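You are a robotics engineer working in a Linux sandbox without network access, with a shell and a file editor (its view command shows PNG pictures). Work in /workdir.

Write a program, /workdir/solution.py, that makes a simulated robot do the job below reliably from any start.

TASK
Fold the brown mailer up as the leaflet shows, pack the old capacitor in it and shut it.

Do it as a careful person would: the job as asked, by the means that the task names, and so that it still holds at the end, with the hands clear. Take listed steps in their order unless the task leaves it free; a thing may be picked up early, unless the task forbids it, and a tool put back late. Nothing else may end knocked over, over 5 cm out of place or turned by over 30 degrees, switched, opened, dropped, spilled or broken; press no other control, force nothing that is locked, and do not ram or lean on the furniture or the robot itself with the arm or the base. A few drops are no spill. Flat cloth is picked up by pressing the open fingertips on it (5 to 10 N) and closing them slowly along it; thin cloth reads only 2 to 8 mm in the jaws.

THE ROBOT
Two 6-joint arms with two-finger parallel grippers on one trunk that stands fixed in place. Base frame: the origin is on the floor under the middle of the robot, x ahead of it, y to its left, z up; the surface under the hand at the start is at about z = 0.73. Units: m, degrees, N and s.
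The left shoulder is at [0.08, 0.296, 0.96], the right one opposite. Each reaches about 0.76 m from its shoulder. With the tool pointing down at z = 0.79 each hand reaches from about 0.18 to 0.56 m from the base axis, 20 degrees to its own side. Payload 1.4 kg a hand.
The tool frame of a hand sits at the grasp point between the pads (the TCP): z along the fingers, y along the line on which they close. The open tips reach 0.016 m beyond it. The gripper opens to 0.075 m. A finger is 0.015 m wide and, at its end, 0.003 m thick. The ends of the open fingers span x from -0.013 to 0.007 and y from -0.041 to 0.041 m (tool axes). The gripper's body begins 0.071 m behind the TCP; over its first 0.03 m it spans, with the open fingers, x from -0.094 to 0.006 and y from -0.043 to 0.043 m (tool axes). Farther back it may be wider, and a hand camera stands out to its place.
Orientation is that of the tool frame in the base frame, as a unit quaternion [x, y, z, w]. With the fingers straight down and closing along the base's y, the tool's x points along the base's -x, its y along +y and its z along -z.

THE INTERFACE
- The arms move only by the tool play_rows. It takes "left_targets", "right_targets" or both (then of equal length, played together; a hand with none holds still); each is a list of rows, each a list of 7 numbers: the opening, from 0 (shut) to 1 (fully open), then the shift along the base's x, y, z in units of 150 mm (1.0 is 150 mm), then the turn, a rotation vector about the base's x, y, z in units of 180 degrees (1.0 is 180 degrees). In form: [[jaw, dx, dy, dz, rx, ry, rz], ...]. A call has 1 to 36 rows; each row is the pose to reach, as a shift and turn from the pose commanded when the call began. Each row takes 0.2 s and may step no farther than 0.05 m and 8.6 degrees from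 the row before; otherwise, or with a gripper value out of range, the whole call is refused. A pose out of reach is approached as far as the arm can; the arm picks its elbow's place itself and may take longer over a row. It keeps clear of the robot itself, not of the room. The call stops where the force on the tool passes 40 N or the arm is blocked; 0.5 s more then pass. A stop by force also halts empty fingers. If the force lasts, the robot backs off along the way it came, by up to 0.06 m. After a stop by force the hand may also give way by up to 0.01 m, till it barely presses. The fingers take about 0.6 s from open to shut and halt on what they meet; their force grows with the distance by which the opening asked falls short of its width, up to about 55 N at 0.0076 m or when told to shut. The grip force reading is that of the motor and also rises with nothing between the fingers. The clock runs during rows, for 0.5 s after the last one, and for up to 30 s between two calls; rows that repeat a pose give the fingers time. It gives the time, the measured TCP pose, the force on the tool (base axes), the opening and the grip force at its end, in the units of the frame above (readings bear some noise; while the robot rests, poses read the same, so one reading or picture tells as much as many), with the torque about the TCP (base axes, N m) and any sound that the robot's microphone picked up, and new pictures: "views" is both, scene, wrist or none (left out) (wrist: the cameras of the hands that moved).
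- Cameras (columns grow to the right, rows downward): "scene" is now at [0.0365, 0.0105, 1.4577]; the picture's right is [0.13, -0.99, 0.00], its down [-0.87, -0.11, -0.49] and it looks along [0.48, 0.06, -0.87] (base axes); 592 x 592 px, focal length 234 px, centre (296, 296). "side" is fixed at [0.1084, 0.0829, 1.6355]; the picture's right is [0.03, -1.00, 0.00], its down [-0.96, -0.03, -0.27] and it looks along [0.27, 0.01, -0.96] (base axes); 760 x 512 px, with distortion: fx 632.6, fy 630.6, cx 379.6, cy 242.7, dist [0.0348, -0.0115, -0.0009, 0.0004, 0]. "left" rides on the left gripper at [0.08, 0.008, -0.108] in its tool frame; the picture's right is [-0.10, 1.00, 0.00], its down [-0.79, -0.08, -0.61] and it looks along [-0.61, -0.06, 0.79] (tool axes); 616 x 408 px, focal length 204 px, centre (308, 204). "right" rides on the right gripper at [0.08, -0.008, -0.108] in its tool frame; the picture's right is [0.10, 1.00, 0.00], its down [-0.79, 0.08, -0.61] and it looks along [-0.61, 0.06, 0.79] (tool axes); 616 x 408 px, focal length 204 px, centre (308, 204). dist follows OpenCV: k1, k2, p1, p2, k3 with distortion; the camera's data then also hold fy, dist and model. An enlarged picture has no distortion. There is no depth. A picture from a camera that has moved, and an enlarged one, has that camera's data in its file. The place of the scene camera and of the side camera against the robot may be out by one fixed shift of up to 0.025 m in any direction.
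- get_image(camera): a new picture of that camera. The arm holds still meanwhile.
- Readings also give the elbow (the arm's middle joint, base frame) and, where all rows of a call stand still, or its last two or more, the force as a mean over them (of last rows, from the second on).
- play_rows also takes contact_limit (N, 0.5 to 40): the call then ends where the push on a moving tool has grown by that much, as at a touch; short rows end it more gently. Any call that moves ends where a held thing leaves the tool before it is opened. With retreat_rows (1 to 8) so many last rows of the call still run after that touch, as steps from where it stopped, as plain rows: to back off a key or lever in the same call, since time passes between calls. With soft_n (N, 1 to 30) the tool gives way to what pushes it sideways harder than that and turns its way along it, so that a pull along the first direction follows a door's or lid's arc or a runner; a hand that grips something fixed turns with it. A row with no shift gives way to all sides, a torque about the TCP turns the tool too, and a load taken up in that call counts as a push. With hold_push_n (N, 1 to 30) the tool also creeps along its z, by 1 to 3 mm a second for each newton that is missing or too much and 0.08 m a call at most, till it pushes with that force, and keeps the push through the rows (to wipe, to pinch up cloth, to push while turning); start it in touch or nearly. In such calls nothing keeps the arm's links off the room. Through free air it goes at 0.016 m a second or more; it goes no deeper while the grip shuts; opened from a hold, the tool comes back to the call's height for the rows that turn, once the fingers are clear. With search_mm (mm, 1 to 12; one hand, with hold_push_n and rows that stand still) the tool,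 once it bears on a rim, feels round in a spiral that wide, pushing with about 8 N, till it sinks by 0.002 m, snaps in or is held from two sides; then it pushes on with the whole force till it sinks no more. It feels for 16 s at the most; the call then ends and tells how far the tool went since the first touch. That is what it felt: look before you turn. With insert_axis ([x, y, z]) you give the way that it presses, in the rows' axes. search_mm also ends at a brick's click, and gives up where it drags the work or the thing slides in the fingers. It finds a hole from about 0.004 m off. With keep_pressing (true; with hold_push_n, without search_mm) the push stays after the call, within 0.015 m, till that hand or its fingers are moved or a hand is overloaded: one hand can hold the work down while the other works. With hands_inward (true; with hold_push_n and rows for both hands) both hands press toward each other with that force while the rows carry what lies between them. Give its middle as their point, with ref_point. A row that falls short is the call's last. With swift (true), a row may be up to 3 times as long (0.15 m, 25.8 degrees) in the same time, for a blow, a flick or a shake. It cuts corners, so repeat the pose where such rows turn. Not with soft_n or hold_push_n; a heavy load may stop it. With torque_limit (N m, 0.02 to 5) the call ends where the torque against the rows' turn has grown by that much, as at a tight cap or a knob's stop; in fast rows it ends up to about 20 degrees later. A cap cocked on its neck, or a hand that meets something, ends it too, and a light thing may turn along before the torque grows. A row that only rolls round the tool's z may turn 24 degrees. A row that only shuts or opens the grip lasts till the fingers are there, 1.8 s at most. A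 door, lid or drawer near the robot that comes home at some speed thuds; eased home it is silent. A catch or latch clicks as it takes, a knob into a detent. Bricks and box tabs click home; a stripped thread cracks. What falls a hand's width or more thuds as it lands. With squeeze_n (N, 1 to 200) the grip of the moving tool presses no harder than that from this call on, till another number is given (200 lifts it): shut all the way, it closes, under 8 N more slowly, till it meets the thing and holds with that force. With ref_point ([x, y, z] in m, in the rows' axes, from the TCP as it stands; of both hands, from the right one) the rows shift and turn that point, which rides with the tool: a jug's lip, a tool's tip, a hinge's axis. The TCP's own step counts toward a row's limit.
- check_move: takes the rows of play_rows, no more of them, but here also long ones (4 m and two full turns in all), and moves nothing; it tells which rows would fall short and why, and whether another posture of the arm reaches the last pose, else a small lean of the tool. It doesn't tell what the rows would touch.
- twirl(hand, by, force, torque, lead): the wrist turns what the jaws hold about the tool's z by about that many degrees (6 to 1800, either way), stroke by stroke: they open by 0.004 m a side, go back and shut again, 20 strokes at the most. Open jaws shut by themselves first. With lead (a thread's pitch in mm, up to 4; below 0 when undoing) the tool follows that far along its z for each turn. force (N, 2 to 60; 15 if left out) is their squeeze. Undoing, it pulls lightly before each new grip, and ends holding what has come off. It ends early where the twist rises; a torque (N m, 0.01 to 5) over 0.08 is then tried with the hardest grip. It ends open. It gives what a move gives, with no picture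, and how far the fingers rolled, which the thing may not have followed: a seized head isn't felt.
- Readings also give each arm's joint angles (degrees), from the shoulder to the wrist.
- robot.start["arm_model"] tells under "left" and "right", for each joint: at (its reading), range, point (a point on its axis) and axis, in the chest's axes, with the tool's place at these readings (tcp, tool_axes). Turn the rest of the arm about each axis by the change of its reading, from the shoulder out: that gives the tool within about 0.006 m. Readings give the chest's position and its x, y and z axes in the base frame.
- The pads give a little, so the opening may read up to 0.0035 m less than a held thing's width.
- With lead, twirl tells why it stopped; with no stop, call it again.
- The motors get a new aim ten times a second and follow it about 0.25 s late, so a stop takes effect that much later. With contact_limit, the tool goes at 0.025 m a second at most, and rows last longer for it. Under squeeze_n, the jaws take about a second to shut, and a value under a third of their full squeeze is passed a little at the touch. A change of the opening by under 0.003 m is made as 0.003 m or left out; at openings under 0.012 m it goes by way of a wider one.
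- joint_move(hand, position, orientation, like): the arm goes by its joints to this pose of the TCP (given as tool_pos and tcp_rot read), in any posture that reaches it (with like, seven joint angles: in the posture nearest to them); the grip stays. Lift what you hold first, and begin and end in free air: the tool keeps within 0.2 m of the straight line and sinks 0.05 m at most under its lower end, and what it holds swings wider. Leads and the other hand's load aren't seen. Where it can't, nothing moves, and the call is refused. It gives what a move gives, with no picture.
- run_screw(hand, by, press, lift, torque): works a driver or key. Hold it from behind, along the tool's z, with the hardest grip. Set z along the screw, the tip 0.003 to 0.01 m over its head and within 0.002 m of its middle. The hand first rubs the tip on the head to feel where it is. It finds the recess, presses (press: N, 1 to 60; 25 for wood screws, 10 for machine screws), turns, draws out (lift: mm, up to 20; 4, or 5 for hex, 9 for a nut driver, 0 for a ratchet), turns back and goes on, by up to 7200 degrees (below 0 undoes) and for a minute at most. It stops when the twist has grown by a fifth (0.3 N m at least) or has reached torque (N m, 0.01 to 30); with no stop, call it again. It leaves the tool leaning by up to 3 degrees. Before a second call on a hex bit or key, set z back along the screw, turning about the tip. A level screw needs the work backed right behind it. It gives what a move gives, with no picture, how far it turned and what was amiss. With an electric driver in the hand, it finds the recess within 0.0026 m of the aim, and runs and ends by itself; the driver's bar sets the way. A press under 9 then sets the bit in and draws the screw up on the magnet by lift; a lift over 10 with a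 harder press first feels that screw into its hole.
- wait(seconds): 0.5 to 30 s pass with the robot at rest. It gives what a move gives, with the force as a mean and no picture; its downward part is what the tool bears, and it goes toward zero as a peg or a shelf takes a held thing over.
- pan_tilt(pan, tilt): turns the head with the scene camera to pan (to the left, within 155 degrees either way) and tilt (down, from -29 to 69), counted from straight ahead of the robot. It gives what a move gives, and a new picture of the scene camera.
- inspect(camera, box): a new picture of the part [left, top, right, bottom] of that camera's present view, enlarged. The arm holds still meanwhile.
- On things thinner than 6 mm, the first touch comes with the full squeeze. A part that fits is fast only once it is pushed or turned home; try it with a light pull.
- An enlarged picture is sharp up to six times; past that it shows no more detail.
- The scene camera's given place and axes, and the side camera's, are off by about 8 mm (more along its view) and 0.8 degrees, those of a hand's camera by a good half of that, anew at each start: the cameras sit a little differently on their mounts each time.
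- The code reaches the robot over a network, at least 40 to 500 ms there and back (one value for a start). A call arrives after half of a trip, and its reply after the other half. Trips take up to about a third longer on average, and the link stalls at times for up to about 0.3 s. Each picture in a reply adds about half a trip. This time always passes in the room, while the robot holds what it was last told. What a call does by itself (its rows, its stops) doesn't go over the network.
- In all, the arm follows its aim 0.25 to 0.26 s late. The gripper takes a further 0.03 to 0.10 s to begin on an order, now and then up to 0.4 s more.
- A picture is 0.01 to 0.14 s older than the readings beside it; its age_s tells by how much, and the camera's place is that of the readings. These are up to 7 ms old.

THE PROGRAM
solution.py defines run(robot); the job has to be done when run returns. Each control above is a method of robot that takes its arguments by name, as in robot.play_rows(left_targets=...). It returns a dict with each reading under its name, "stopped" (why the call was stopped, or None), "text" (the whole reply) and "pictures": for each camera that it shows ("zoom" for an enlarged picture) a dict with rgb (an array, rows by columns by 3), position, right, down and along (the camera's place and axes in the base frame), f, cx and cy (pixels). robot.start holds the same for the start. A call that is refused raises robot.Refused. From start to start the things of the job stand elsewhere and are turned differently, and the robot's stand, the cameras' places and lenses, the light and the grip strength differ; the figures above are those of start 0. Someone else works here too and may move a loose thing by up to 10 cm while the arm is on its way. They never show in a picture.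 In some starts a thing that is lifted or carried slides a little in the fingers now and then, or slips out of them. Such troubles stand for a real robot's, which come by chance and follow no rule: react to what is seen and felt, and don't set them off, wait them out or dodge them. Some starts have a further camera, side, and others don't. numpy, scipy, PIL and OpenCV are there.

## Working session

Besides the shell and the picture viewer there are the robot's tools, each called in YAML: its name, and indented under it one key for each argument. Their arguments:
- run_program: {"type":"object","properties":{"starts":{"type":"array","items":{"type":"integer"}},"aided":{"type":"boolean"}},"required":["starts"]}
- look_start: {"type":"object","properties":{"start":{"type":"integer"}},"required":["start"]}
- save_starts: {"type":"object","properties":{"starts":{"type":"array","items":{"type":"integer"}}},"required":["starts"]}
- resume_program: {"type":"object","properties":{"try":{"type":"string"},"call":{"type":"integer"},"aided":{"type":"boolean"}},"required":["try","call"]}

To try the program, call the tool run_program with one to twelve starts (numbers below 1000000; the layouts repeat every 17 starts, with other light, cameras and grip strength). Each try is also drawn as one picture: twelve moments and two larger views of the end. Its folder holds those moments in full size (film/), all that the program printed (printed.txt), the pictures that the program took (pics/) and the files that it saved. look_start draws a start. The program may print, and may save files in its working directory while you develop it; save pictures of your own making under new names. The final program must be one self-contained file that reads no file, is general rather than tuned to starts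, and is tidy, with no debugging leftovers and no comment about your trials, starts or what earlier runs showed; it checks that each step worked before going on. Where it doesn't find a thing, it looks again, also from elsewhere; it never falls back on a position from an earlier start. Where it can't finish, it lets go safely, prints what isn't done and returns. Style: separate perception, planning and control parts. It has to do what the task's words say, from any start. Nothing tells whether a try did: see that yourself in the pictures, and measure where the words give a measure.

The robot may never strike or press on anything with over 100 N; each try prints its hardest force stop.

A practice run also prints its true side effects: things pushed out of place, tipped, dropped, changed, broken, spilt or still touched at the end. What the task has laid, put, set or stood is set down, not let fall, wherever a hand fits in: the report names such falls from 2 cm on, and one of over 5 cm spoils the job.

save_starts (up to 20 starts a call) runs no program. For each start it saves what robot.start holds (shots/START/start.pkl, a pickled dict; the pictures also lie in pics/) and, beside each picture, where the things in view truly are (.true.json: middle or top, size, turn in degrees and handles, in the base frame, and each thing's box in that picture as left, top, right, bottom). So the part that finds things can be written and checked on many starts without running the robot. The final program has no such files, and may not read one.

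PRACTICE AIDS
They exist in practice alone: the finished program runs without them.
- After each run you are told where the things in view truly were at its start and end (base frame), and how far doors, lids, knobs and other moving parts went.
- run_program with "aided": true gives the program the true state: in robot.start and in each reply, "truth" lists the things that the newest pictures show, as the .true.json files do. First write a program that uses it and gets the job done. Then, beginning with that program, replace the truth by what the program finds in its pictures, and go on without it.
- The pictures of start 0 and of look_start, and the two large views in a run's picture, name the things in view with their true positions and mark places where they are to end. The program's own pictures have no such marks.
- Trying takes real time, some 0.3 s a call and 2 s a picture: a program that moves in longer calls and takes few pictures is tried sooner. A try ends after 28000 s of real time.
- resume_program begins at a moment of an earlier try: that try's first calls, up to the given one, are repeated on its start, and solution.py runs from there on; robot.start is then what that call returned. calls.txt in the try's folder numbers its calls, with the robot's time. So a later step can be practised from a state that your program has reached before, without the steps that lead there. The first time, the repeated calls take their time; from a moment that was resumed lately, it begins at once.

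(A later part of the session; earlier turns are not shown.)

```bash
cd /workdir; cat dev/ops.py dev/job.py
```

```text
class Push:
    """one hand (hold) presses the box on the table, the other goes through the stages; a stage is a list of (key, box angles)"""
    SQUEEZE = {'pinch': 30, 'squeeze': 50, 'clamp': 25, 'bend': 30}
    def __init__(s, hand, hold, angles): s.hand = hand; s.other = HANDS[hand == 'left']; s.hold = hold; s.angles = angles; s.stages = {}
    def keys(s, stage=None): return [key for name in ([stage] if stage else s.stages) for key, _ in s.stages[name]]
    def play(s, B, stage):
        squeeze = {'squeeze_n': s.SQUEEZE[stage]} if stage in s.SQUEEZE else {}
        for keys in [[key] for key in s.keys(stage)] if stage in ('press', 'crease') else [s.keys(stage)]:
            heard = B.go(s.hand, *keys, step=12, **squeeze); show(B, '   ' + stage, s.hand)
            if 'click' in heard and stage == 'press' and s.hold: break
        if stage == 'pinch': shut_jaws(B, s.hand)
        if stage in ('in', 'push', 'shift'): B.settle(s.hand)
    def add(s, stage, key, state): s.stages.setdefault(stage, []).append((key, {**s.angles, **state}))
    def touch(s, stage, state, panel, spot, R, force=0., gap=0., back=0., up=0., face=1):
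        key = touch({**s.angles, **state}, panel, spot, R, force, gap, face); key.p = key.p - back * R[:, 2] + up * UP
        key.p[2] = max(key.p[2], 4 - (FINGERS @ R.T)[:, 2].min()); s.add(stage, key, state); return key
def steps(a, b, size): return np.linspace(a, b, int(abs(b - a) / size) + 2)[1:]
def holder(pose, z, force, s=1):
    x, y, *tilt = pose; return press_key((s * x, y, z), blend([(0, *tilt)], 0, s), force)
HAND = {1: 'right', -1: 'left'}
TILTS = {
 'back': dict(x=-8, knots=[(0, 332, 41, 37), (46, 293, 33, 42), (90, 300, 25, 35), (155, 305, 25, 30)], hold=(-135, -20, 311, -16, -48)),
 'back ear': dict(knots=[(0, 230, 32, -24), (90, 269, 29, -43), (150, 255, 24, -50)], hold=(-34, -7, 175, -32, -6)),
 'front ear': dict(knots=[(0, 346, 26, -16), (90, 232, 27, -31), (150, 193, 28, 7)], hold=(-48, 17, 276, -10, -36)),
 'wing': dict(knots=[(0, 0, 50, 0), (90, 0, 50, 0), (150, 0, 50, 0)], hold=(0, 0, 195, -30, -30)),
 'fold tuck': dict(x=35, goal=106, knots=[(0, 76, 20, 0)], hold=(-85, -20, 0, -62, -20)),
 'shut': dict(x=0, flip=-1, knots=[(0, 0, 28, 0)])}
def raise_back(A, T, goal=164):
    """a fingertip under the tuck swings the lid up, slides down it onto the back wall and bends that over"""
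    P = Push('right', holder(T['hold'], 3, 15), A); a = A['back']; rest = sprung(goal)
    def at(stage, t, lid, panel, y, force=0., slide=0., **kw):
        state = {'back': t, 'lid': lid, 'tuck': A['tuck'] + 3.3 * force * (panel == 'tuck')}; k = P.touch(stage, state, panel, (T['x'], y), blend(T['knots'], t), force, **kw)
        k.F = k.F - slide * force * placements({**A, **state})[panel][0][:, 1]; return k
    out = lifted(at('lift', a, A['lid'], 'tuck', 242), 24, Y)
    P.add('in', lifted(out, 60, UP), {}); P.add('in', lifted(out, 8, UP), {}); P.add('in', out, {})
    for t in steps(min(a, 76), 88, 12): at('lift', t, min(14, A['lid'] + t - a), 'tuck', 242, 2.3 * min(1, .5 + (t - a) / 30))
    for t, lid, force in ((74, 10, 1.5), (60, 6, .8), (46, 2, 0)): at('lift', t, lid, 'tuck', 242, force)
    for panel, y, gap in (('tuck', 242, 16), ('tuck', 214, 16), ('lid', 200, 12), ('lid', 195, 0)): at('shift', 46, 2, panel, y, gap=gap)
    for t, lid, y, force, slide in ((60, 6, 195, 1, 0), (74, 10, 195, 2, 0), (88, 9, 165, 3.4, .55), (100, 8, 135, 4, .55), (112, 5, 114, 5.3, .55)): at('push', t, lid, 'lid', y, force, slide)
    for t, y, force, slide in ((124, 99, 7, .55), (140, 97, 9, .2)): at('push', t, 3, 'back', y, force, slide)
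    for t, force in ((152, 12), (160, 16), (goal, 20), (goal, 22)): at('crease', t, min(3, 152 - t), 'back', 97, force)
    for t in steps(goal, rest + 8, 20): at('out', t, 3, 'back', 97, 7 * (t - rest) / (goal - rest))
    at('out', rest, 4, 'back', 96, gap=18); at('out', rest, 4, 'back', 96, gap=25, back=70)
    return P
def fold_ear(A, name, T, goal=152):
    """a fingertip swings an ear round its upright crease"""
    kind, s = name; a = A[name]; rest = sprung(goal) + 3; P = Push(HAND[s], holder(T['hold'], 3, 14, s), A)
    def at(stage, t, load=0., **kw): P.touch(stage, {name: t}, name, (s * 129, 72 if kind == 'back ear' else -72), blend(T['knots'], t, s), 2 * load, **kw)
    at('in', a, gap=12, back=65); at('in', a, gap=12); at('in', a)
    for t in steps(a, goal, 15): at('push', t, min(1, .4 + (t - a) / 40))
    for t in steps(goal, rest, 20): at('out', t, .8 * (t - rest) / (goal - rest))
    at('out', rest, gap=12); at('out', rest, gap=12, back=65)
    return P
def fold_wing(A, s, T):
    """one finger passes behind the lid, the other swings the wing round; then the jaws crease it against the lid"""
    P = Push(HAND[s], holder(T['hold'], 35, 17, s), A); K = np.array(T['knots'], float); a = A['wing', s]
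    def at(stage, wing, x, depth, w, force=(0, 0), finger=1, back=0.):
        state = {('wing', s): wing, 'lid': A['lid'] + 1.6 * force[1]}; Q, t = placements({**A, **state})['lid']
        yaw, lean, twist = [np.interp(wing, K[:, 0], K[:, i]) for i in (1, 2, 3)]; yaw /= 2; R = Rx(twist) @ Rz(s * yaw) @ aim(90 + 90 * s, s * lean, 0)
        key = Key(t + Q @ vec(s * x, 152, depth) - back * R[:, 2], R, w, Q @ vec(-s * force[0], 0, force[1]), (6, -finger * np.sign(R[1, 1]), 16), ZERO); P.add(stage, key, state)
    def arc(stage, t, force=0., gap=0., **kw):
        r = 29 - 4 * t / 90; at(stage, t, 81.7 + r * cosd(t) + (1.5 + gap) * sind(t), r * sind(t) - (1.5 + gap) * cosd(t) - 3, 40, (force * sind(t), force * cosd(t)), **kw)
    arc('in', a, gap=12, back=50); arc('in', a, gap=12); arc('in', a, gap=2)
    for t in steps(a, 90, 15): arc('push', t, (4 + t / 90) * min(1, .4 + (t - a) / 40))
    for wing, x, w in ((110, 72, 38), (128, 60, 35), (140, 48, 32), (142, 42, 30)): at('push', wing, x, -4, w, (5, 0), -1)
    for w in (22, 14, 14, 14): at('clamp', 160, 42, -2, w, (0, 0), -1)
    for wing, w in ((155, 22), (145, 29), (135, 35), (122, 41), (105, 46), (90, 50), (88, 58), (88, 70)): at('out', wing, 42, -3 - (w > 55) * 6, w, (0, 0), -1)
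    at('out', 88, 80, -10, 70, (0, 0), -1); at('out', 88, 100, -10, 70, (0, 0), -1, 30)
    return P
def nudge(A, wall, s=1):
    """a fingertip sets a wall upright: the front wall itself, the back wall by a wing of the lid"""
    P = Push(HAND[s], side_hold(s), A); a = min(A[wall], 85)
    panel, spot, force, R = (('wing', s), (s * 108, 166), 1.5, aim(90 + s * 177, s * 44, -4)) if wall == 'back' else ('front', (s * 62, -94), 3, aim(90 + s * 250, s * 32, -18))
    def at(stage, t, force=0., **kw): P.touch(stage, {wall: t}, panel, spot, R, force, **kw)
    at('in', a - 8, gap=10, back=65); at('in', a - 8, gap=10); at('push', a); at('push', (a + 96) / 2, force * .7); at('push', 96, force); at('push', 96, force)
    at('out', 90); at('out', 88, gap=15); at('out', 88, gap=15, back=65)
    return P
SIDE=dict(hold=(-30, -9, 266, -21, -28),tilt=-30,y=-11)
def side_hold(s): return holder(SIDE['hold'], 3, 16, s)
def far_hold(A, s):
    if A['outer', -s] < 75: return holder((-116, -12, 270, -20, -27), 3, 16, s)
    return ridge_hold(s, -85, -20, 0, -62, -25)
def ridge_hold(s, x, y, roll, lean, tilt):
    R = across(s, lean, roll, tilt); return Key(vec(x * s, y, 59) + 12 * R[:, 2], R, 0., -18 * UP, TIP, ZERO)
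def side_names(s): return [(n, s) for n in ('outer', 'top', 'inner')]
def across(s, lean, roll=0., tilt=-28): return Ry(s * lean) @ aim(270 + s * roll, 0, tilt)
def raise_side(A, s):
    """the jaws take the curled inner wall and stand the outer wall up by it"""
    P = Push(HAND[s], side_hold(s), A); outer, top, inner = side_names(s); a = A[outer]; curl = A[top] + A[inner]; first = max(55, a + curl + 15)
    def at(stage, o, slope, force=0., w=0.):
        state = {outer: o, inner: slope - o - A[top]}; Q, t = placements({**A, **state})[inner]
        key = Key(t + Q @ vec(s * 176, -8, 0), across(s, 90 - slope, 0, -32), w, force * vec(-s * sind(o), 0, cosd(o)), TIP, ZERO); P.add(stage, key, state); return key
    Q, t = placements(A)[inner]; edge = t + Q @ vec(s * 204, -8, 0); R = across(s, 90 - first, 0, -32)
    low = vec(edge[0] + s * 10, -8, max(6, edge[2] - 22)); ready = Key(low + OPEN / 2 * vec(-s * sind(first), 0, cosd(first)), R, OPEN, ZERO, TIP, ZERO)
    for up in (70, 10, 0): P.add('in', lifted(ready, up, UP), {})
    for _ in range(3): at('pinch', a, first)
    for o in steps(a, 93, 15): at('push', o, first + (100 - first) * (o - a) / (93 - a), 2.6)
    at('out', 70, (150 + curl) / 2, 1); at('out', 50, 50 + curl); P.add('out', lifted(at('out', 50, 50 + curl, w=30), 55), {outer: 48})
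    return P
class RollSide(Push):
    """the inner finger rolls the side over the ears and holds it there, while the outer finger swings onto the ridge and presses the tabs home"""
    W = 50.; R = 30; CREASE = vec(91, 0, 58)
    def __init__(s, A, side):
        super().__init__(HAND[side], side_hold(side), A); s.s = side; outer, top, inner = s.names = side_names(side)
        s.at = (6, -side * np.sign(across(side, 0)[0, 1]), 16); a = A[outer]; curl = A[inner]; firm = curl + .7 * min(curl * .67 + 11, 35)
        def at(stage, o, t, i, lean, force=0., **kw):
            k = s.touch(stage, {outer: o, top: t, inner: i}, inner, (side * (151 + s.R), SIDE['y'] + 5), across(side, lean), force, **kw)
            k.w = s.W; k.at = (0,) + s.at[1:]
        for gap, back in ((10, 50), (10, 0), (2, 0)): at('in', a, A[top], curl, 26, gap=gap, back=back)
        for o in steps(a, 90, 15): u = (o - a) / (90 - a); at('push', o, A[top] + 7 * u, curl + (firm - curl) * u, 26, u * 3.3)
        for i in steps(firm, max(90, firm + 5), 12): at('roll', 90, A[top] + 10, i, 22, 4.2)
        for slope in (205, 222, 240): s.add('wipe', s.wipe(slope, 6), {outer: 90, top: 15, inner: slope - 105})
        for x, z, lean, w in ((76, 33, 3, 22), (81, 31, 0, 15), (81, 31, 0, 15), (81, 31, 0, 15), (83, 31, -6, 12), (85, 31, -12, 10), (85, 31, -16, 10)):
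            s.add('squeeze' if lean >= 0 else 'rock', Key(vec(side * x, SIDE['y'], z), across(side, lean, 0, SIDE['tilt']), w, -5 * UP, s.at, ZERO, w), {outer: 90, top: 50, inner: 125})
        for w in (12, 20, 35, 50): s.add('open', s.against(85, 37, w, -16), {})
        s.finish(85, 35); s.far = far_hold(A, side)
    def against(s, x, z, w, lean, roll=0.): return Key(vec(s.s * x, SIDE['y'], z), across(s.s, lean, roll, SIDE['tilt']), w, vec(7 * s.s, 0, 1), s.at, ZERO)
    def wipe(s, slope, force):
        along = vec(cosd(slope), 0, sind(slope)); normal = cross(along, Y); u = np.clip((slope - 190) / 50, 0, 1); m = vec(s.s, 1, 1)
        p = s.CREASE + s.R * along - 1.5 * normal + SIDE['y'] * Y
        return Key(p * m, across(s.s, 20 - 15 * u, 0, -28 + u * (SIDE['tilt'] + 28)), s.W, (force * normal + 1.5 * (1 - u) * along) * m, s.at, ZERO)
    def play(s, B, stage):
        if stage == 'rock': let_go(B, s.other); hold_on(B, s.other, s.far)
        if stage == 'turn':
            up = 37
            for _ in range(4):
                z = B.tip(s.hand, s.at)[2]
                if z > 33.5: break
                up += 39 - z; B.go(s.hand, s.against(85, up, 50, -16)); show(B, '   up', s.hand)
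            p = B.tip(s.hand, s.at); s.finish(abs(p[0]), p[2])
        super().play(B, stage)
    def finish(s, x, z):
        """the last stages, for the inner fingertip resting on the wall at x, z"""
        for stage in ('turn', 'press', 'out'): s.stages.pop(stage, None)
        shut = dict(zip(s.names, (90, 90, 90))); tip = (6, -s.at[1], 16); w = np.clip((63 - z) / sind(-SIDE['tilt']), 44, 64)
        turn = np.degrees(np.arccos((91.5 - min(x, 85) + .1 * (63 - z)) / w))
        for u in (0, .33, .67, 1): last = s.against(x, z, w, -12 + 6 * u, turn * u); s.add('turn', last, shut)
        spot = last.point(tip); lever = last.p - spot
        for z, side, force in ((59, 7, 2), (57, 5, 10), (55, 3, 20), (54, 2.5, 23), (54, 2, 26), (54, 3, 29), (54, 1.5, 30)):
            F = side * s.s * X; s.add('press', Key(vec(*spot[:2], z), last.R, w, F - force * UP, tip, cross(lever, F)), shut)
        for x, z in ((0, 54), (-8, 64), (-8, 125)): s.add('out', Key(vec(spot[0] + s.s * x, spot[1] - .5 * (z - 54), z), last.R, w, ZERO, tip, ZERO), shut)
def fold_tuck(A, T):
    """the jaws take the tuck from its free edge and bend it forward, tilting the lid back"""
    P = Push('right', ridge_hold(1, *T['hold']), A); _, slope, skew, _ = T['knots'][0]; a = A['tuck']; goal = T['goal']; rest = sprung(goal); lean = slope - goal
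    def at(stage, lid, tuck, w=0., load=0., back=0.):
        state = {'lid': lid, 'tuck': tuck}; Q, t = placements({**A, **state})['tuck']; R = Q @ Rx(-90) @ aim(0, skew, 0); Q0 = placements({**A, **state})['lid'][0]
        P.add(stage, Key(t + Q @ vec(T['x'], 223, 0) - back * R[:, 2], R, w, -6.3 * load * Q0[:, 2], TIP, 340 * load * X), state)
    at('in', A['lid'], a, 60, back=60); at('in', A['lid'], a, 60)
    for _ in range(3): at('pinch', A['lid'], a)
    for u in np.linspace(0, 1, 8)[1:]: at('push', A['lid'] + (lean - A['lid']) * u, a + (goal - a) * u, load=min(1, 3 * u))
    at('push', lean, goal, load=1)
    for u in (.7, .35, 0): at('out', lean * (.4 + .6 * u), rest + (goal - rest) * u, load=u)
    for back in (0, 0, 55): at('out', lean * .4, rest, 45, back=back)
    return P
def shut_lid(A, T):
    """the open jaws straddle the lid's front corner: one finger brings the lid down and steers the tuck in, the other presses the lid home"""
    P = Push('right', None, A); _, _, beta, _ = T['knots'][0]; start, rest = A['lid'], A['tuck']; r, a = 28, 55
    R = grip(90, 0, beta, T['flip']); edge = 6 if R[2, 0] < 0 else -7; side = np.sign(R[1, 1])
    def spots(lid, tuck):
        place = placements({**A, 'lid': lid, 'tuck': tuck}); (Q1, t1), (Q2, t2) = place['lid'], place['tuck']
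        return t1 + Q1 @ vec(T['x'], 105 + a, -1.5), t2 + Q2 @ vec(T['x'], 209.8 + r, -1.5), Q1, Q2
    def span(lid, tuck): d = np.subtract(*spots(lid, tuck)[:2]); return -np.degrees(np.arctan2(d[2], d[1])), norm(d)
    def on_tuck(stage, lid, tuck, shut=0., press=0., hover=None, gap=0.):
        p1, p2, Q1, Q2 = spots(lid, tuck); lean, w = hover or span(lid, tuck); push = min(340, 7.3 * (tuck - rest)) / r
        along = np.clip((shut - press * a - push * (r + 105 * cosd(tuck))) / (105 * sind(tuck)), -.4 * push, .4 * push); F1 = press * (Q1 @ vec(0, .3, 1))
        P.add(stage, Key(p2 - gap * Q2[:, 2], grip(90, lean, beta, T['flip']), w, F1 + Q2 @ vec(0, along, push), (edge, -side, 16), cross(p1 - p2, F1), push / 6 * (press > 0)), {'lid': lid, 'tuck': tuck})
    def on_lid(stage, lid, lean, w, press=0., gap=0.):
        p1, _, Q1, _ = spots(lid, 90); P.add(stage, Key(p1 - gap * Q1[:, 2], grip(90, lean, beta, T['flip']), w, press * Q1[:, 2], (edge, side, 16), ZERO), {'lid': lid, 'tuck': 177 - lid})
    lean, w = span(54, rest + 21); hover = lambda lid: (lean - 10 - (52 - lid) / 2, w)
    for gap in (35, 12, 0): on_tuck('in', start, rest, hover=hover(start), gap=gap)
    for lid in steps(start, 52, 12): u = min(1, (lid - start) / 20); on_tuck('push', lid, rest + 21 * u, 340 * u, hover=hover(lid))
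    for tuck, press in zip(np.linspace(rest + 21, 114, 5), (3, 6, 9, 11, 11)): on_tuck('bend', 54, tuck, 340, press)
    for lid in (58, 62, 66, 70): on_tuck('enter', lid, 114, 340, 11)
    lean, w = span(70, 114)
    for more, back, press in ((6, 0, 9), (14, 4, 8), (28, 8, 8)): on_lid('free', 71, lean + back, min(OPEN, w + more), press)
    for lid, press in ((76, 12), (82, 14), (87, 16), (90, 20), (91, 24)): on_lid('press', lid, lean + 8, OPEN, press)
    for press, gap in ((10, 0), (0, 0), (0, 15), (0, 70)): on_lid('out', 90, lean + 8, OPEN, press, gap)
    return P
def fitted(B, make, T, enough=5, tip=30):
    """the push with its hand tilts adapted to where the box stands"""
    P = make(T); meant = []; n = len(T['knots']); things = clutter(B) if not B.packed else ()
    clouds = [c[c[:, 2] > 4] for stage in P.stages.values() for c in (box_cloud(a) for _, a in stage)]; swept = np.vstack([c[i % 3::3] for i, c in enumerate(clouds[::2])])
    def margin(x):
        P = make({**T, 'knots': np.array(T['knots']) + np.c_[np.zeros(n), x[:n]], 'hold': np.array(T['hold']) + np.r_[0, 0, x[n]]}); keys = P.keys()
        _, m, C = loaded(B.A[P.hand].reach, keys, B.f); _, mh, H = loaded(B.A[P.other].reach, [P.hold, lifted(P.hold, 60)], B.f); table, body = room_gap(B.room, np.vstack([C, H]))
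        box = [hand_gap((c - k.tcp()) @ k.R, k.w, tip).min(initial=99) for k, c in zip(keys, clouds)] + [hand_gap((swept - P.hold.tcp()) @ P.hold.R, 0, 16).min()]
        box = 1.5 * np.array(box); meant.append(np.maximum(0, enough + 2 - box))
        S = np.r_[m, mh, table - 8, (body - 30) / 2, box + meant[0], (arms_gap(C, H[:1]) - 35) / 2]
        return -(np.maximum(0, enough + 2 - S) ** 2).sum() - .002 * ((x / (2, 1, 1)) ** 2).sum(), S.min(), P
    x = np.zeros((n + 1, 3)); best = first = margin(x)
    for size in (8, 8, 4, 4):
        for i in np.ndindex(*x.shape):
            for sign in (1, -1):
                if best[1] >= enough: break
                y = x.copy(); y[i] += sign * size * (2 if i[1] == 0 else 1); trial = margin(y)
                if trial[0] > best[0]: x, best = y, trial; break
    debug(f'  fitted {first[1]:.0f}->{best[1]:.0f}', x.astype(int).tolist() if x.any() else '')
    return best[2]
def hold_on(B, h, key):
    light = Key(key.p - 2 * UP, key.R, key.w, ZERO, key.at); way = UP if key.p[2] > 40 else None
    travel(B, h, lifted(key, 90 if way is None else 40, way)); B.go(h, lifted(key, 8, way), lifted(key, 3, way), light, key, step=15); show(B, '   hold', h)
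def let_go(B, h):
    key = B.A[h].key; reach(B, h, lifted(key, 0), lifted(key, 90) if key.p[2] < TABLE + 40 else lifted(key, 40, UP))
def shut_jaws(B, h, most=8):
    for _ in range(5):
        if B.A[h].opening < most: return
        B.call('wait', seconds=.5)
def perform(B, P):
    debug_check(B, P); last = P.stages['out'][-1][1]; B.busy = P.hand
    B.loose = {name for stage in P.stages.values() for _, angles in stage for name in angles if abs(angles[name] - P.angles[name]) > 1}
    if P.hold: hold_on(B, P.other, P.hold)
    else: make_way(B, P.hand, [B.f.key(key) for key in P.keys()])
    travel(B, P.hand, P.keys('in')[0])
    for stage in sorted(P.stages, key=lambda name: name != 'in'): P.play(B, stage)
    B.angles = dict(last); home(B, P.hand)
    if P.hold: let_go(B, P.other)
def is_at(B, goal, mm, degrees): return norm(B.f.t - goal.t) < mm and abs(wrap(B.f.yaw - goal.yaw)) < degrees
def uncurled(B): return [flap for flap in INNER.values() if flap.angle(B.angles) < 12]
def curlable(B):
    """the flat side flaps that may be curled where the mailer lies"""
    least = -3 if is_at(B, B.stations[0], 40, 15) else 1 if is_at(B, B.stations[1], 28, 9) else 6
    return [flap for flap in uncurled(B) if best_stroke(B, flap, B.f, things=clutter(B))[0] >= least]
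def route_of_mailer(B):
    """the stations that the mailer has yet to go to"""
    curling, walls, rest = B.stations
    if B.angles['back'] > 80 or any(B.angles[ear] > 40 for ear in EARS): return [rest]
    later = set(uncurled(B)) - set(curlable(B))
    return [walls, rest] if all(best_stroke(B, flap, walls)[0] >= 5 for flap in later) else [curling, walls, rest]
def clear_the_way(B):
    """the step that takes the capacitor out of the way of the mailer and the right hand, if it is in it"""
    goals = route_of_mailer(B); first = [] if is_at(B, goals[0], 30, 10) else plan_slide(B, B.f, goals[0], ())[3] or []
    frames = [B.f] + first + goals + [f for a, b in zip(goals, goals[1:]) for f in ways_between(a, b)[0][1]]; up = {**B.angles, 'front': 90, 'back': 90}; P = outline(B.angles)
    keys = [goals[-1].key(k) for k in raise_side(up, 1).keys('in')]
    if len(goals) > 1: keys += [goals[-2].key(k) for k in raise_back(B.angles, TILTS['back']).keys()[:8]]
    score, tilt, place = parking(B, np.vstack([f.out(P) for f in frames]), keys); debug('parking', round(score)); B.cleared = B.can if score < -8 or not tilt else place
    if tilt and score >= -8: return 'moving the capacitor aside', lambda: park(B, tilt, place)
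def bring(B, goal):
    """the next step in sliding the mailer to a station"""
    score, flap, frames, _ = plan_slide(B, B.f, goal, () if B.packed else clutter(B)); debug('bring', goal.t[:2], goal.yaw, round(score)); need(flap, 'the mailer cannot be slid to where the hands reach it')
    if flap.angle(B.angles) < STEEP: return 'curling a flap', lambda: curl(B, flap)
    return 'sliding the mailer', lambda: slide(B, flap, frames)
def push(B, make, T=None, **kw): return lambda: perform(B, fitted(B, make, T, **kw) if T else make())
def wall_step(B):
    """the next step in raising the front and back walls"""
    A = B.angles
    if A['back'] > 86: return None
    if not B.cleared or norm(B.cleared.t - B.can.t) > 20:
        if step := clear_the_way(B): return step
    for flap in curlable(B): return 'curling a flap', lambda: curl(B, flap)
    goal = route_of_mailer(B)[0]
    if not is_at(B, goal, 28, 9) and A['back'] < 40: return bring(B, goal)
    if A['front'] < 86 and A['back'] < 40: return 'raising the front wall', lambda: curl(B, FRONT, 140 if A['front'] < 66 else 155)
    if A['tuck'] < 15 and A['back'] < 20: return 'curling a flap', lambda: curl(B, TUCK)
    return 'raising the back wall', push(B, lambda T: raise_back(A, T), TILTS['back'])
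EARS = [(kind, s) for s in (-1, 1) for kind in ('back ear', 'front ear')]
def locked(A, s): return A['top', s] > 75 and A['outer', s] > 82
def side_step(B):
    """the next step in folding in the ears and rolling the sides over them"""
    A = B.angles; todo = [s for s in (1, -1) if not locked(A, s)]
    if not is_at(B, B.stations[2], 20, 6) and all(A['outer', s] < 30 for s in todo): return bring(B, B.stations[2])
    if not todo: return None
    for ear in EARS:
        if A[ear] < 72 and A['outer', ear[1]] < 30: return 'folding the ears', push(B, lambda T: fold_ear(A, ear, T), TILTS[ear[0]])
    for wall in ('front', 'back'):
        if A[wall] < 86 and len(todo) == 2 and B.tries['setting the walls upright'] < 5: return 'setting the walls upright', push(B, lambda: nudge(A, wall))
    s = todo[0]
    if A['outer', s] < 30: return 'raising the sides', push(B, lambda: raise_side(A, s))
    return 'rolling the sides', push(B, lambda: RollSide(A, s))
def lid_step(B):
    """the next step in packing the capacitor and shutting the lid"""
    A = B.angles
    if not B.packed: return 'packing the capacitor', lambda: pack(B)
    if A['lid'] > 86: return None
    x, y, _ = B.f.into(B.can.t)
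    for s in (-1, 1):
        if A['wing', s] < 80 and A['lid'] < 30: return 'folding the wings', push(B, lambda T: fold_wing(A, s, T), {**TILTS['wing'], 'hold': (s * x, y) + TILTS['wing']['hold'][2:]})
    if A['tuck'] < 48 and A['lid'] < 30: return 'folding the tuck flap', push(B, lambda T: fold_tuck(A, T), TILTS['fold tuck'], tip=48)
    return 'shutting the lid', push(B, lambda: shut_lid(A, TILTS['shut']))
TRIES = {'curling a flap': 14, 'sliding the mailer': 10, 'raising the front wall': 8, 'folding the ears': 9, 'setting the walls upright': 6, 'rolling the sides': 6, 'folding the wings': 5}
def back_off(B):
    """let go of whatever the hands hold or press, and draw them back"""
    for h in sorted(HANDS, key=lambda h: h != B.busy):
        a = B.A[h]; key = a.now(); w = min(OPEN, a.opening + 14 * (a.opening > 1.5))
        if key.p[2] > TABLE + 200: continue
        for way in (UP - key.R[:, 2], UP, a.inward(key.p)):
            try: reach(B, h, *[free_key(key.p + d * way / norm(way), key.R, w) for d in (0, 1, 70)], step=12); break
            except Failed as why: debug('  backing off:', why)
        a.adrift = True
def work(B, phase):
    while step := phase(B):
        what, act = step; B.tries[what] += 1; need(B.tries[what] <= TRIES.get(what, 4), what); debug_step(B, what)
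        try: act()
        except Failed as why: debug('FAILED', why); back_off(B)
        sense(B)
def run(robot):
    B = debug_bot(robot); B.tries = Counter(); B.cleared = None
    try:
        if not B.stations: calibrate(B)
        sense(B)
        for phase in (wall_step, side_step, lid_step)[B.phase:]: work(B, phase); B.phase += 1
    except Failed as why:
        print('Not done:', why)
    finally: debug_end(B)
```

```bash
cd /workdir; cat dev/see.py dev/survey.py dev/calib.py dev/dbg.py dev/truesense.py; cat mk.sh
```

```text
def lookup(image, uv, outside=np.nan):
    flat = uv.reshape(-1, uv.shape[-2], 2).astype('f4')
    return cv2.remap(image, flat, None, cv2.INTER_LINEAR, borderMode=cv2.BORDER_CONSTANT, borderValue=(outside,) * 4).reshape(uv.shape[:-1] + image.shape[2:])
class View:
    """a picture and the place of its camera; `brown` is bright on card and about zero on all that is grey, white or black"""
    def __init__(s, pic, pos, axes):
        s.pos = pos; s.axes = axes; s.f = pic['f']; s.centre = vec(pic['cx'], pic['cy']) - .5
        s.rgb = cv2.GaussianBlur(pic['rgb'].astype('f4'), (0, 0), .7); small = cv2.resize(s.rgb, None, fx=.125, fy=.125, interpolation=cv2.INTER_AREA).reshape(-1, 3)
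        small = small[small[:, 1] > .6 * np.median(small[:, 1])]; s.cast = np.percentile(small[:, 0] / (small[:, 2] + 1), 15)
        s.brown = (s.rgb[..., 0] - s.cast * s.rgb[..., 2]) / np.percentile(small[:, 0], 60)
    def project(s, P):
        d = (P - s.pos) @ s.axes; return d[..., :2] / np.maximum(d[..., 2:], 1) * s.f + s.centre
    def scale(s, P): return s.f / np.maximum((P - s.pos) @ s.axes[:, 2], 1)
    def move(s, x, about):
        Q = expm(x[3:]); s.pos = about + Q @ (s.pos - about) + x[:3]; s.axes = Q @ s.axes
    def flow(s, P, n):
        """how fast a point's image moves along n as the point moves along each axis"""
        d = (P - s.pos) @ s.axes; z = np.maximum(d[..., 2:], 1)
        return np.concatenate([n, -(n * d[..., :2]).sum(-1, keepdims=True) / z], -1) @ s.axes.T * s.f / z
def rim_samples(outline, step):
    """points along an anticlockwise outline, with their tangents"""
    A = np.array(outline, float); P = []; T = []
    for a, b in zip(A, np.roll(A, -1, 0)):
        L = norm(b - a); n = int(round(L / step))
        if L > 5: P += [a + (b - a) * (1 + (L - 2) * (k + .5) / n) / L for k in range(n)]; T += [(b - a) / L] * n
    return np.c_[P, np.zeros(len(P))], np.c_[T, np.zeros(len(P))]
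def blank_map():
    """which panel lies where on the flat blank, in squares of 0.5 mm"""
    labels = np.full((1200, 1200), -1, 'i2')
    for i, panel in enumerate(PANELS.values()): cv2.fillPoly(labels, [np.round((np.array(panel[3]) + 300) * 16 - 4).astype('i4')], i, shift=3)
    return labels
BLANK = blank_map()
def panel_at(P):
    i = np.clip((P[..., :2] + 300) * 2, 0, 1199).astype(int); return BLANK[i[..., 1], i[..., 0]]
SLOTS = [[(sx * 87.2 + a, sy * 28.3 + b) for a, b in ((-2.3, -11.2), (-2.3, 11.2), (2.3, 11.2), (2.3, -11.2))] for sx in (1, -1) for sy in (1, -1)]
def blank_rim():
    P, T = [np.vstack(v) for v in zip(*[rim_samples(outline, 4) for outline in [v[3] for v in PANELS.values()] + SLOTS])]; N = cross(T, UP)
    free = (panel_at(P + 3 * N) < 0) & (panel_at(P + 6 * N) < 0) | (np.arange(len(P)) >= len(P) - 48)
    return P[free] + 3 * UP, T[free], N[free]
RIM = blank_rim()
def peak(g):
    """place and height of each row's maximum"""
    k = np.clip(g.argmax(1), 1, g.shape[1] - 2); i = np.arange(len(g)); a, m, c = g[i, k - 1], g[i, k], g[i, k + 1]
    return k + np.clip((a - c) / np.minimum(a - 2 * m + c, -1e-6) / 2, -.5, .5), np.where(m >= np.maximum(a, c), m, 0)
def across_edge(view, P, T, N):
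    """image points of edge samples and the outward normals there"""
    uv = view.project(P); t = view.project(P + T) - uv; n = t[..., ::-1] * (1, -1) / np.maximum(np.linalg.norm(t, axis=-1, keepdims=True), 1e-6)
    return uv, n * np.sign((n * (view.project(P + N) - uv)).sum(-1, keepdims=True))
def place_camera(view, frame, reaches=(45, 45, 30, 20, 12, 8, 5, 3, 3)):
    """move a view's camera till the rim of the flat blank matches; gives the share of the rim that does"""
    P, T, N = frame.out(RIM[0]), RIM[1] @ frame.R.T, RIM[2] @ frame.R.T
    for reach in reaches:
        uv, n = across_edge(view, P, T, N); way = np.arange(-reach - 1.5, reach + 1.6, .5); b = lookup(view.brown, uv[:, None] + way[:, None] * n[:, None])
        k, height = peak(np.nan_to_num(b[:, :-6] - b[:, 6:]) * np.exp(-(way[3:-3] / reach) ** 2 / 2)); off = k / 2 - reach
        seen = (height > .08) & (lookup(view.rgb[..., 0], (uv + (off[:, None] + 7) * n)[None])[0] > 45)
        g = -view.flow(P, n); J = np.c_[g, cross(P - view.pos, g)]; x = np.zeros(6); prior = (reach / 5 / vec(15, 15, 15, .08, .08, .08)) ** 2
        for spread in (3, 2, 1.5, 1, 1, 1):
            w = seen / (1 + ((off - J @ x) / (spread * max(.5, reach / 8))) ** 2) ** 2; x = np.linalg.solve(J.T * w @ J + np.diag(prior), J.T * w @ off)
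        view.move(x, view.pos)
    return (seen & (abs(off - J @ x) < 1.2)).mean()
class Grid:
    """level cells over the table"""
    def __init__(s, low, high, cell):
        s.low = vec(*low); s.cell = cell; s.x, s.y = np.meshgrid(*[np.arange(a, b, cell) for a, b in zip(low, high)], indexing='ij')
    def seen(s, view, image, z=TABLE): return lookup(image, view.project(np.stack([s.x, s.y, z + 0 * s.x], -1)), 0)
    def read(s, image, P):
        i = np.clip(np.round((P[..., :2] - s.low) / s.cell).astype(int), 0, np.array(image.shape) - 1); return image[i[..., 0], i[..., 1]]
    def size(s, mm): n = int(mm / s.cell) | 1; return np.ones((n, n), 'u1')
AREA = Grid((100, -650), (1000, 800), 4)
def find_blank(view):
    """rough place of the flat blank, and how well it matches (0 to 1)"""
    brown = AREA.seen(view, view.brown); card = np.clip(brown / np.percentile(brown, 98) * 2 - .4, 0, 1).astype('f4'); patch = Grid((-300, -300), (301, 301), AREA.cell); best = (-1,)
    card = cv2.copyMakeBorder(card, *[len(patch.x) // 2] * 4, cv2.BORDER_CONSTANT)
    for yaw in range(-180, 180, 3):
        inside = (panel_at(np.stack([patch.x, patch.y, 0 * patch.x], -1) @ Rz(yaw)) >= 0).astype('f4'); ring = cv2.dilate(inside, patch.size(50)) - inside
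        score = cv2.matchTemplate(card, inside / inside.sum() - ring / ring.sum(), cv2.TM_CCORR); i = np.unravel_index(score.argmax(), score.shape)
        best = max(best, (float(score[i]), AREA.x[i], AREA.y[i], yaw))
    return Frame(vec(*best[1:3], TABLE), best[3]), best[0]
def whiteness(view): return np.minimum(view.rgb[..., 0] / view.cast, view.rgb[..., 2])
def find_can(view, z=TABLE, near=None, reach=140):
    """the capacitor's can, by its bright top"""
    grid = Grid((130, -520), (700, 450), 2) if near is None else Grid(near[:2] - reach, near[:2] + reach, 2)
    white = grid.seen(view, whiteness(view), z + 31); ground = cv2.medianBlur(white.astype('u1'), 71).astype('f4'); best = (2.5, None)
    for share in (1.25, 1.45, 1.8, 2.4):
        mask = cv2.morphologyEx(((white > share * ground) & (white > 40)).astype('u1'), cv2.MORPH_CLOSE, grid.size(7)); mask = cv2.morphologyEx(mask, cv2.MORPH_OPEN, grid.size(7))
        for outline in cv2.findContours(mask, cv2.RETR_EXTERNAL, cv2.CHAIN_APPROX_NONE)[0]:
            (j, i), size, turn = cv2.minAreaRect(outline); fill = cv2.contourArea(outline) / max(size[0] * size[1], 1); width, length = (np.sort(size) + 1) * grid.cell
            misfit = np.hypot(np.hypot((length - 83) / 7, (width - 45) / 5), (1 - fill) / .15)
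            if misfit < best[0]: best = misfit, Frame(vec(*(grid.low + vec(i, j) * grid.cell), z), wrap(90 * (size[0] > size[1]) - turn))
    return best[1]
class Room:
    """the table's near and right edges, and what stands at the back of it"""
    def __init__(s, near=200., right=-280., taken=AREA.x > 590):
        s.near = near; s.right = right; s.free = cv2.distanceTransform((~(taken | (AREA.y < right - 140))).astype('u1'), cv2.DIST_L2, 5) * AREA.cell
    def gap(s, P): return AREA.read(s.free, P)
    def on_table(s, P): return np.minimum(P[..., 0] - s.near, P[..., 1] - s.right)
def survey_room(view, blank, can):
    colour = np.log(AREA.seen(view, view.rgb) + 10); cells = np.stack([AREA.x, AREA.y, 0 * AREA.x], -1)
    loose = (cv2.dilate((panel_at(blank.into(cells)) >= 0).astype('u1'), AREA.size(22)) > 0) | (np.linalg.norm(cells[..., :2] - can.t[:2], axis=-1) < 90)
    steps = [abs(np.roll(colour, 1, axis) - np.roll(colour, -1, axis)).max(-1) for axis in (0, 1)]
    def edge(axis, lines, before, least, unseen):
        step = np.ma.median(np.ma.array(steps[axis], mask=loose | ~lines), 1 - axis).filled(0); places = (AREA.x[:, 0], AREA.y[0])[axis]
        return places[(step > least) & (places < before)].max(initial=unseen) - AREA.cell
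    near = edge(0, abs(AREA.y - 50) < 280, blank.t[0] - 30, .12, 190); right = edge(1, abs(AREA.x - near - 200) < 170, -150, .06, -450)
    rough = ((np.hypot(*steps) > .16) & (AREA.x > near + 330) & (AREA.y > right + 25) & ~loose).astype('u1')
    _, blob, stats, _ = cv2.connectedComponentsWithStats(cv2.morphologyEx(rough, cv2.MORPH_CLOSE, AREA.size(30)))
    return Room(near, right, np.maximum.accumulate((blob > 0) & (stats[blob, cv2.CC_STAT_AREA] > 60), 0))
def look(B, camera, P, margin=25):
    """an enlarged picture of the points P"""
    arm = B.A.get(camera); lens = B.pics[camera]; pos, axes = arm.camera(arm.q) if arm else B.head; size = lens['rgb'].shape[1::-1]
    d = (P - pos) @ axes; uv = d[:, :2] / np.maximum(d[:, 2:], 20) * lens['f'] + (lens['cx'], lens['cy'])
    low = np.clip(uv.min(0) - margin, 0, np.subtract(size, 60)); box = np.r_[low, np.clip(uv.max(0) + margin, low + 60, size)]
    pic = B.call('inspect', camera=camera, box=box.astype(int).tolist())['pictures']['zoom']; q = arm and arm.joints_of(pic)
    view = View(pic, *(arm.camera(q) if arm else B.head)); view.joints = q; debug_keep(view, camera, pic); return view
def look_at_table(B): return look(B, 'scene', np.array([(x, y, TABLE) for x in (150, 850) for y in (-520, 650)]), 0)
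ERRORS = vec(.5, .4, .4, 2.5, 2, 2.5, 12, 6, 6, .5, .7, 4, 4, 4, .4, .4, .4)
def fit_arms(B, blank, views):
    """correct both arms so that their cameras are where the views, placed against the blank, were taken; gives the blank's true place"""
    upright = {h: B.A[h].drawn.ik(vec(400, 150 * SIDES[h], 800), DOWN, B.A[h].q)[0] for h in HANDS}
    def place(x): return Frame(blank.t + (*x[:2], 0), blank.yaw + x[2])
    def misfit(x):
        out = [x[:3] / BLANK_SPREAD]
        for (h, a), errors in zip(B.A.items(), x[3:].reshape(2, -1)):
            a.correct(errors); tip = (TIP - a.mount[0]) @ a.mount[1]; out += [errors / ERRORS, (a.K.fk(upright[h] + a.off)[0] - a.drawn.fk(upright[h])[0]) / 5]
            for view in views[h]:
                pos, axes = a.camera(view.joints)
                out += [(pos + axes @ tip - place(x).out(blank.into(view.pos + view.axes @ tip))) / .6, np.degrees(logm(axes @ (Rz(x[2]) @ view.axes).T)) / .2]
        return np.concatenate(out)
    x = least_squares(misfit, np.zeros(37), loss='soft_l1', f_scale=2.5, x_scale=np.r_[BLANK_SPREAD, ERRORS, ERRORS], diff_step=None, max_nfev=25).x; left = misfit(x)
    debug('arms', f'rms {left.std():.2f} max {abs(left).max():.1f}', x[:3].round(1), x[3:].reshape(2, -1)[:, :9].round(1).tolist())
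    for a in B.A.values(): a.reach = Reach(a); a.resync(); a.adrift = True
    need(left.std() < 2, 'the hand cameras do not agree on the mailer'); return place(x)
BLANK_SPREAD = vec(25, 25, 2)
def spot_things(B):
    """find the flat blank, the capacitor and the free part of the table with the head's camera"""
    for pan, tilt in ((5, 60), (15, 54), (-8, 56)):
        B.head = camera_of(B.call('pan_tilt', pan=pan, tilt=tilt)['pictures']['scene']); table = look_at_table(B); B.f, match = find_blank(table)
        if match < .5: continue
        debug_fix(B); view = look(B, 'scene', B.f.out(RIM[0]), 15)
        if place_camera(view, B.f) < .5: continue
        table.pos, table.axes = B.head = view.pos, view.axes; B.can = find_can(table)
        if B.can: B.room = survey_room(table, B.f, B.can); return table
    raise Failed('the flat mailer or the capacitor is not to be seen')
def calibrate(B):
    """learn where the hands truly are, from their cameras' pictures of the flat blank"""
    for h in HANDS: B.jm(h, ASIDE[h].p, ASIDE[h].R)
    table = spot_things(B); views = {h: [] for h in HANDS}
    for h in HANDS:
        for key in calibration_poses(B, h, 7):
            move(B, h, key); B.call('wait', seconds=.5); view = look(B, h, B.f.out(RIM[0]), 30)
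            if place_camera(view, B.f) > .5: views[h].append(view)
        move(B, h, ASIDE[h]); debug(h, len(views[h]), 'views'); need(len(views[h]) >= 4, f'the {h} camera does not see the mailer')
    again = look(B, 'scene', B.f.out(RIM[0]), 15); need(place_camera(again, B.f) > .5 and norm((B.f.t - again.pos) @ again.axes - (B.f.t - table.pos) @ table.axes) < 4, 'the mailer was moved')
    blank = fit_arms(B, B.f, views); table.pos, table.axes = B.head = blank.out(B.f.into(table.pos)), Rz(blank.yaw - B.f.yaw) @ table.axes
    B.can = Frame(blank.out(B.f.into(B.can.t)), B.can.yaw + blank.yaw - B.f.yaw); B.f = blank; B.room = survey_room(table, B.f, B.can); B.stations = stations(B)
    debug('room', B.room.near, B.room.right, [(f.t[:2].round().tolist(), f.yaw) for f in B.stations])
def can_from_hand(B):
    B.call('wait', seconds=.5); return find_can(look(B, 'right', B.can.out(CAN * (1.8, 3, 1)), 10), B.can.t[2], B.can.t)
import pickle, time, traceback
np.set_printoptions(precision=1, suppress=True, linewidth=200)
NAMES = {'front': 'front wall', 'back': 'back wall', 'lid': 'lid', 'tuck': 'tuck flap'}
for s_, n_ in ((1, 'right'), (-1, 'left')):
    for a_, b_ in (('front ear', 'front ear'), ('back ear', 'back ear'), ('outer', 'outer wall'), ('top', 'wall top'), ('inner', 'inner wall'), ('wing', 'lid wing')): NAMES[a_, s_] = f'{n_} {b_}'
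SHORT = {k: ''.join(w[0] for w in n.split()) for k, n in NAMES.items()}
class DBG: log = None; T = {}; fresh = {}; shown = {}; calls = 0; data = []; states = {}; t0 = time.time(); step = ''; B = None; map = Frame(); kept = []
def debug(*a):
    DBG.log = DBG.log or open('log.txt', 'w'); print(*a, file=DBG.log, flush=True)
def fmt(v, n=0): return ','.join(f'{round(float(x), n) + 0:.{n}f}' for x in v)
_note = Bot.note
def note(s, r):
    DBG.calls += 1
    if 'truth' in r: T = {t['name'].replace('brown mailer', '').strip(): t for t in r['truth']}; DBG.T.update(T); DBG.fresh.update(T); DBG.latest = T
    return _note(s, r)
Bot.note = note
def true_frame(T):
    P = [(0, 0)] * ('' in T); Q = [T['']['centre'][:2]] if '' in T else []
    for n, p in (('front wall', (0, -54)), ('back wall', (0, 54)), ('right outer wall', (93.3, 0)), ('left outer wall', (-93.3, 0))):
        if n in T: P.append(p); Q.append(T[n]['pivot'][:2])
    if len(P) < 3: t = DBG.T['']; return Frame(vec(*(np.array(t['centre'][:2]) * 1000), TABLE), t['yaw'])
    P = np.array(P, float); Q = np.array(Q) * 1000; p, q = P - P.mean(0), Q - Q.mean(0)
    yaw = np.degrees(np.arctan2((p[:, 0] * q[:, 1] - p[:, 1] * q[:, 0]).sum(), (p * q).sum()))
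    if '' in T: yaw = T['']['yaw'] + np.clip(wrap(yaw - T['']['yaw']), -.5, .5)
    return Frame(vec(*(Q.mean(0) - Rz(yaw)[:2, :2] @ P.mean(0)), TABLE), yaw)
def true_can():
    t = DBG.T['old capacitor']; f = Frame(vec(*(np.array(t['centre'][:2]) * 1000), t['foot_top_z'][0] * 1000), t['yaw']); return Frame(f.out((-6, 0, 0)), f.yaw)
def debug_fix(B):
    if DBG.T: B.f = true_frame(DBG.T); BLANK_SPREAD[:] = .3, .3, .15
def debug_keep(view, camera, pic): DBG.kept = DBG.kept[-5:] + [dict(camera=camera, pos=view.pos, axes=view.axes, f=pic['f'], cx=pic['cx'], cy=pic['cy'], png=cv2.imencode('.png', pic['rgb'])[1])]
def changes():
    now = {k: DBG.T[n]['now'] for k, n in NAMES.items() if n in DBG.T}; o = ' '.join(f'{SHORT[k]}={a:.0f}' for k, a in now.items() if abs(a - DBG.shown.get(k, 0)) > 1.5)
    DBG.shown.update({k: a for k, a in now.items() if abs(a - DBG.shown.get(k, 0)) > 1.5}); return o
def show(B, tag, h=None):
    o = tag
    if h:
        a = B.A[h]; p = B.tip(h, a.key.at); o += f' p {fmt(p)} e {fmt(p - B.f.into(a.key.p))} F {fmt(B.f.R.T @ a.force(a.key.at))}' + (f' w {a.opening:.0f}' if a.opening > .6 else '')
    if DBG.T:
        o += ' | ' + changes(); t = DBG.T['']; d = B.f.into(np.array(t['centre']) * 1000); dy = wrap(t['yaw'] - B.f.yaw)
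        if norm(d[:2]) > 1.8 or abs(dy) > 1.5 or t['tilt'] > 1: o += f" box {fmt(d)} y{dy:.0f} t{t['tilt']}"
    debug(o + f" @{B.last['time_s']:.0f}")
def say(s, B, t):
    h = s.h; p = B.tip(h, s.at)
    debug(f'    {t}: w {B.A[h].opening:.1f} gf {B.last[h + "_grasp_force"]} lean {s.lean(B):.1f} d {(p - s.e) @ s.flap.n:.1f}/{s.d:.0f} z {p[2]:.1f}', changes())
def debug_check(B, P):
    out = {}
    for name in P.stages:
        q, m, C = loaded(B.A[P.hand].reach, P.keys(name), B.f); hold = P.far if name in ('rock', 'open', 'turn', 'press', 'out') and hasattr(P, 'far') else P.hold
        table, body = room_gap(B.room, C); v = [m.min(), table.min(), body.min() - 30]
        if hold: _, mh, H = loaded(B.A[P.other].reach, [hold, lifted(hold, 40, UP)], B.f); v += [mh.min(), arms_gap(C, H[:1]).min() - 30]
        if min(v) < 3: out[name] = fmt(v)
    if out: debug('  tight', out)
def debug_step(B, what): DBG.step = what; DBG.before = dict(B.angles), (B.f.t, B.f.yaw); debug(f'## {what} call {DBG.calls} @{B.last["time_s"]:.0f}')
def plain(f): return f and (f.t, f.yaw)
def save_state(B):
    DBG.states[round(B.last['time_s'], 1)] = dict(errors={h: a.errors for h, a in B.A.items()}, head=B.head, room=B.room.__dict__, f=plain(B.f), can=plain(B.can), angles=dict(B.angles), packed=B.packed, phase=B.phase, scene=B.pics['scene'],
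        A={h: (a.qc, a.goal, a.slip, dict(a.key.__dict__), a.jaw, a.adrift) for h, a in B.A.items()}, T=dict(DBG.T))
    pickle.dump(dict(start=DBG.start, states=DBG.states), open('states.pkl', 'wb'))
_correct = Arm.correct
def correct(s, errors): s.errors = np.array(errors); _correct(s, errors)
Arm.correct = correct
def debug_bot(robot):
    if robot.start['time_s'] < 1: DBG.start = dict(robot.start); B = Bot(robot); B.phase = 0; return B
    now = robot.start; D = pickle.load(open(f"/workdir/runs/{open('/workdir/resume.txt').read().strip()}/states.pkl", 'rb')); S = D['states'][min(D['states'], key=lambda k: abs(k - now['time_s']))]
    robot.start = DBG.start = D['start']; B = Bot(robot); DBG.T.update(S['T']); B.call('wait', seconds=.5); B.pics['scene'] = S['scene']; B.head = S['head']; B.room.__dict__.update(S['room'])
    B.f = Frame(*S['f']); B.can = Frame(*S['can']); B.angles = S['angles']; B.packed = S['packed']; B.phase = S['phase']; B.stations = stations(B)
    for h, a in B.A.items():
        a.correct(S['errors'][h]); a.reach = Reach(a); a.qc, a.goal, a.slip, k, a.jaw, a.adrift = S['A'][h]; a.key = Key(); a.key.__dict__.update(k)
    return B
def debug_end(B):
    debug(traceback.format_exc()[-1500:] if __import__('sys').exc_info()[0] else 'end'); print(f"t {B.last['time_s']:.0f} real {time.time() - DBG.t0:.0f}", dict(B.tries).values(), ' '.join(f'{SHORT[k]}={a:.0f}' for k, a in B.angles.items()))
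def log_sense(B, prior):
    fresh = DBG.fresh; truth = dict(f=plain(true_frame(fresh)), tilt=DBG.T['']['tilt'], angles={k: DBG.T[n]['now'] for k, n in NAMES.items() if n in fresh}, can=plain(true_can())) if DBG.T else None
    with open('data.pkl', 'ab') as out:
        pickle.dump(dict(step=DBG.step, before=getattr(DBG, 'before', None), prior=prior, truth=truth, views=DBG.kept[-3:], time=B.last['time_s'], got=(plain(B.f), dict(B.angles)),
            hands={h: (a.now().p, a.now().R, a.opening, arm_balls(a)[0]) for h, a in B.A.items()}), out)
    save_state(B); debug(f'   = {fmt(B.f.t[:2])} yaw {B.f.yaw:.1f} can {fmt(B.can.t)} {B.can.yaw:.0f}', ' '.join(f'{SHORT[k]}={a:.0f}' for k, a in B.angles.items() if abs(a) > 2), f'call {DBG.calls}')
def sense(B):
    home(B, B.busy); home(B); DBG.fresh.clear(); B.call('wait', seconds=.5)
    prior = dict(f=plain(B.f), angles=dict(B.angles), loose=set(B.loose), can=plain(B.can), packed=B.packed)
    P = B.f.out(np.vstack([box_cloud(B.angles)[::9], box_cloud({**B.angles, **dict.fromkeys(B.loose, 20)})[::9]]))
    for camera in ('left', 'right', 'scene'): look(B, camera, P)
    T = DBG.fresh; B.f = true_frame(T); B.angles = {k: T[n]['now'] if n in T else B.angles[k] for k, n in NAMES.items()}
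    if 'back wall' not in T and 'lid' in T: p = B.f.into(np.array(T['lid']['pivot']) * 1000); B.angles['back'] = np.degrees(np.arctan2(p[2] - 1.5, p[1] - 54))
    B.can = true_can(); B.packed = norm(B.can.t - B.f.t) < 50; B.loose = set(); log_sense(B, prior)
#!/bin/bash
cd /workdir; for f in "$@"; do cat dev/$f.py; done > solution.py
```

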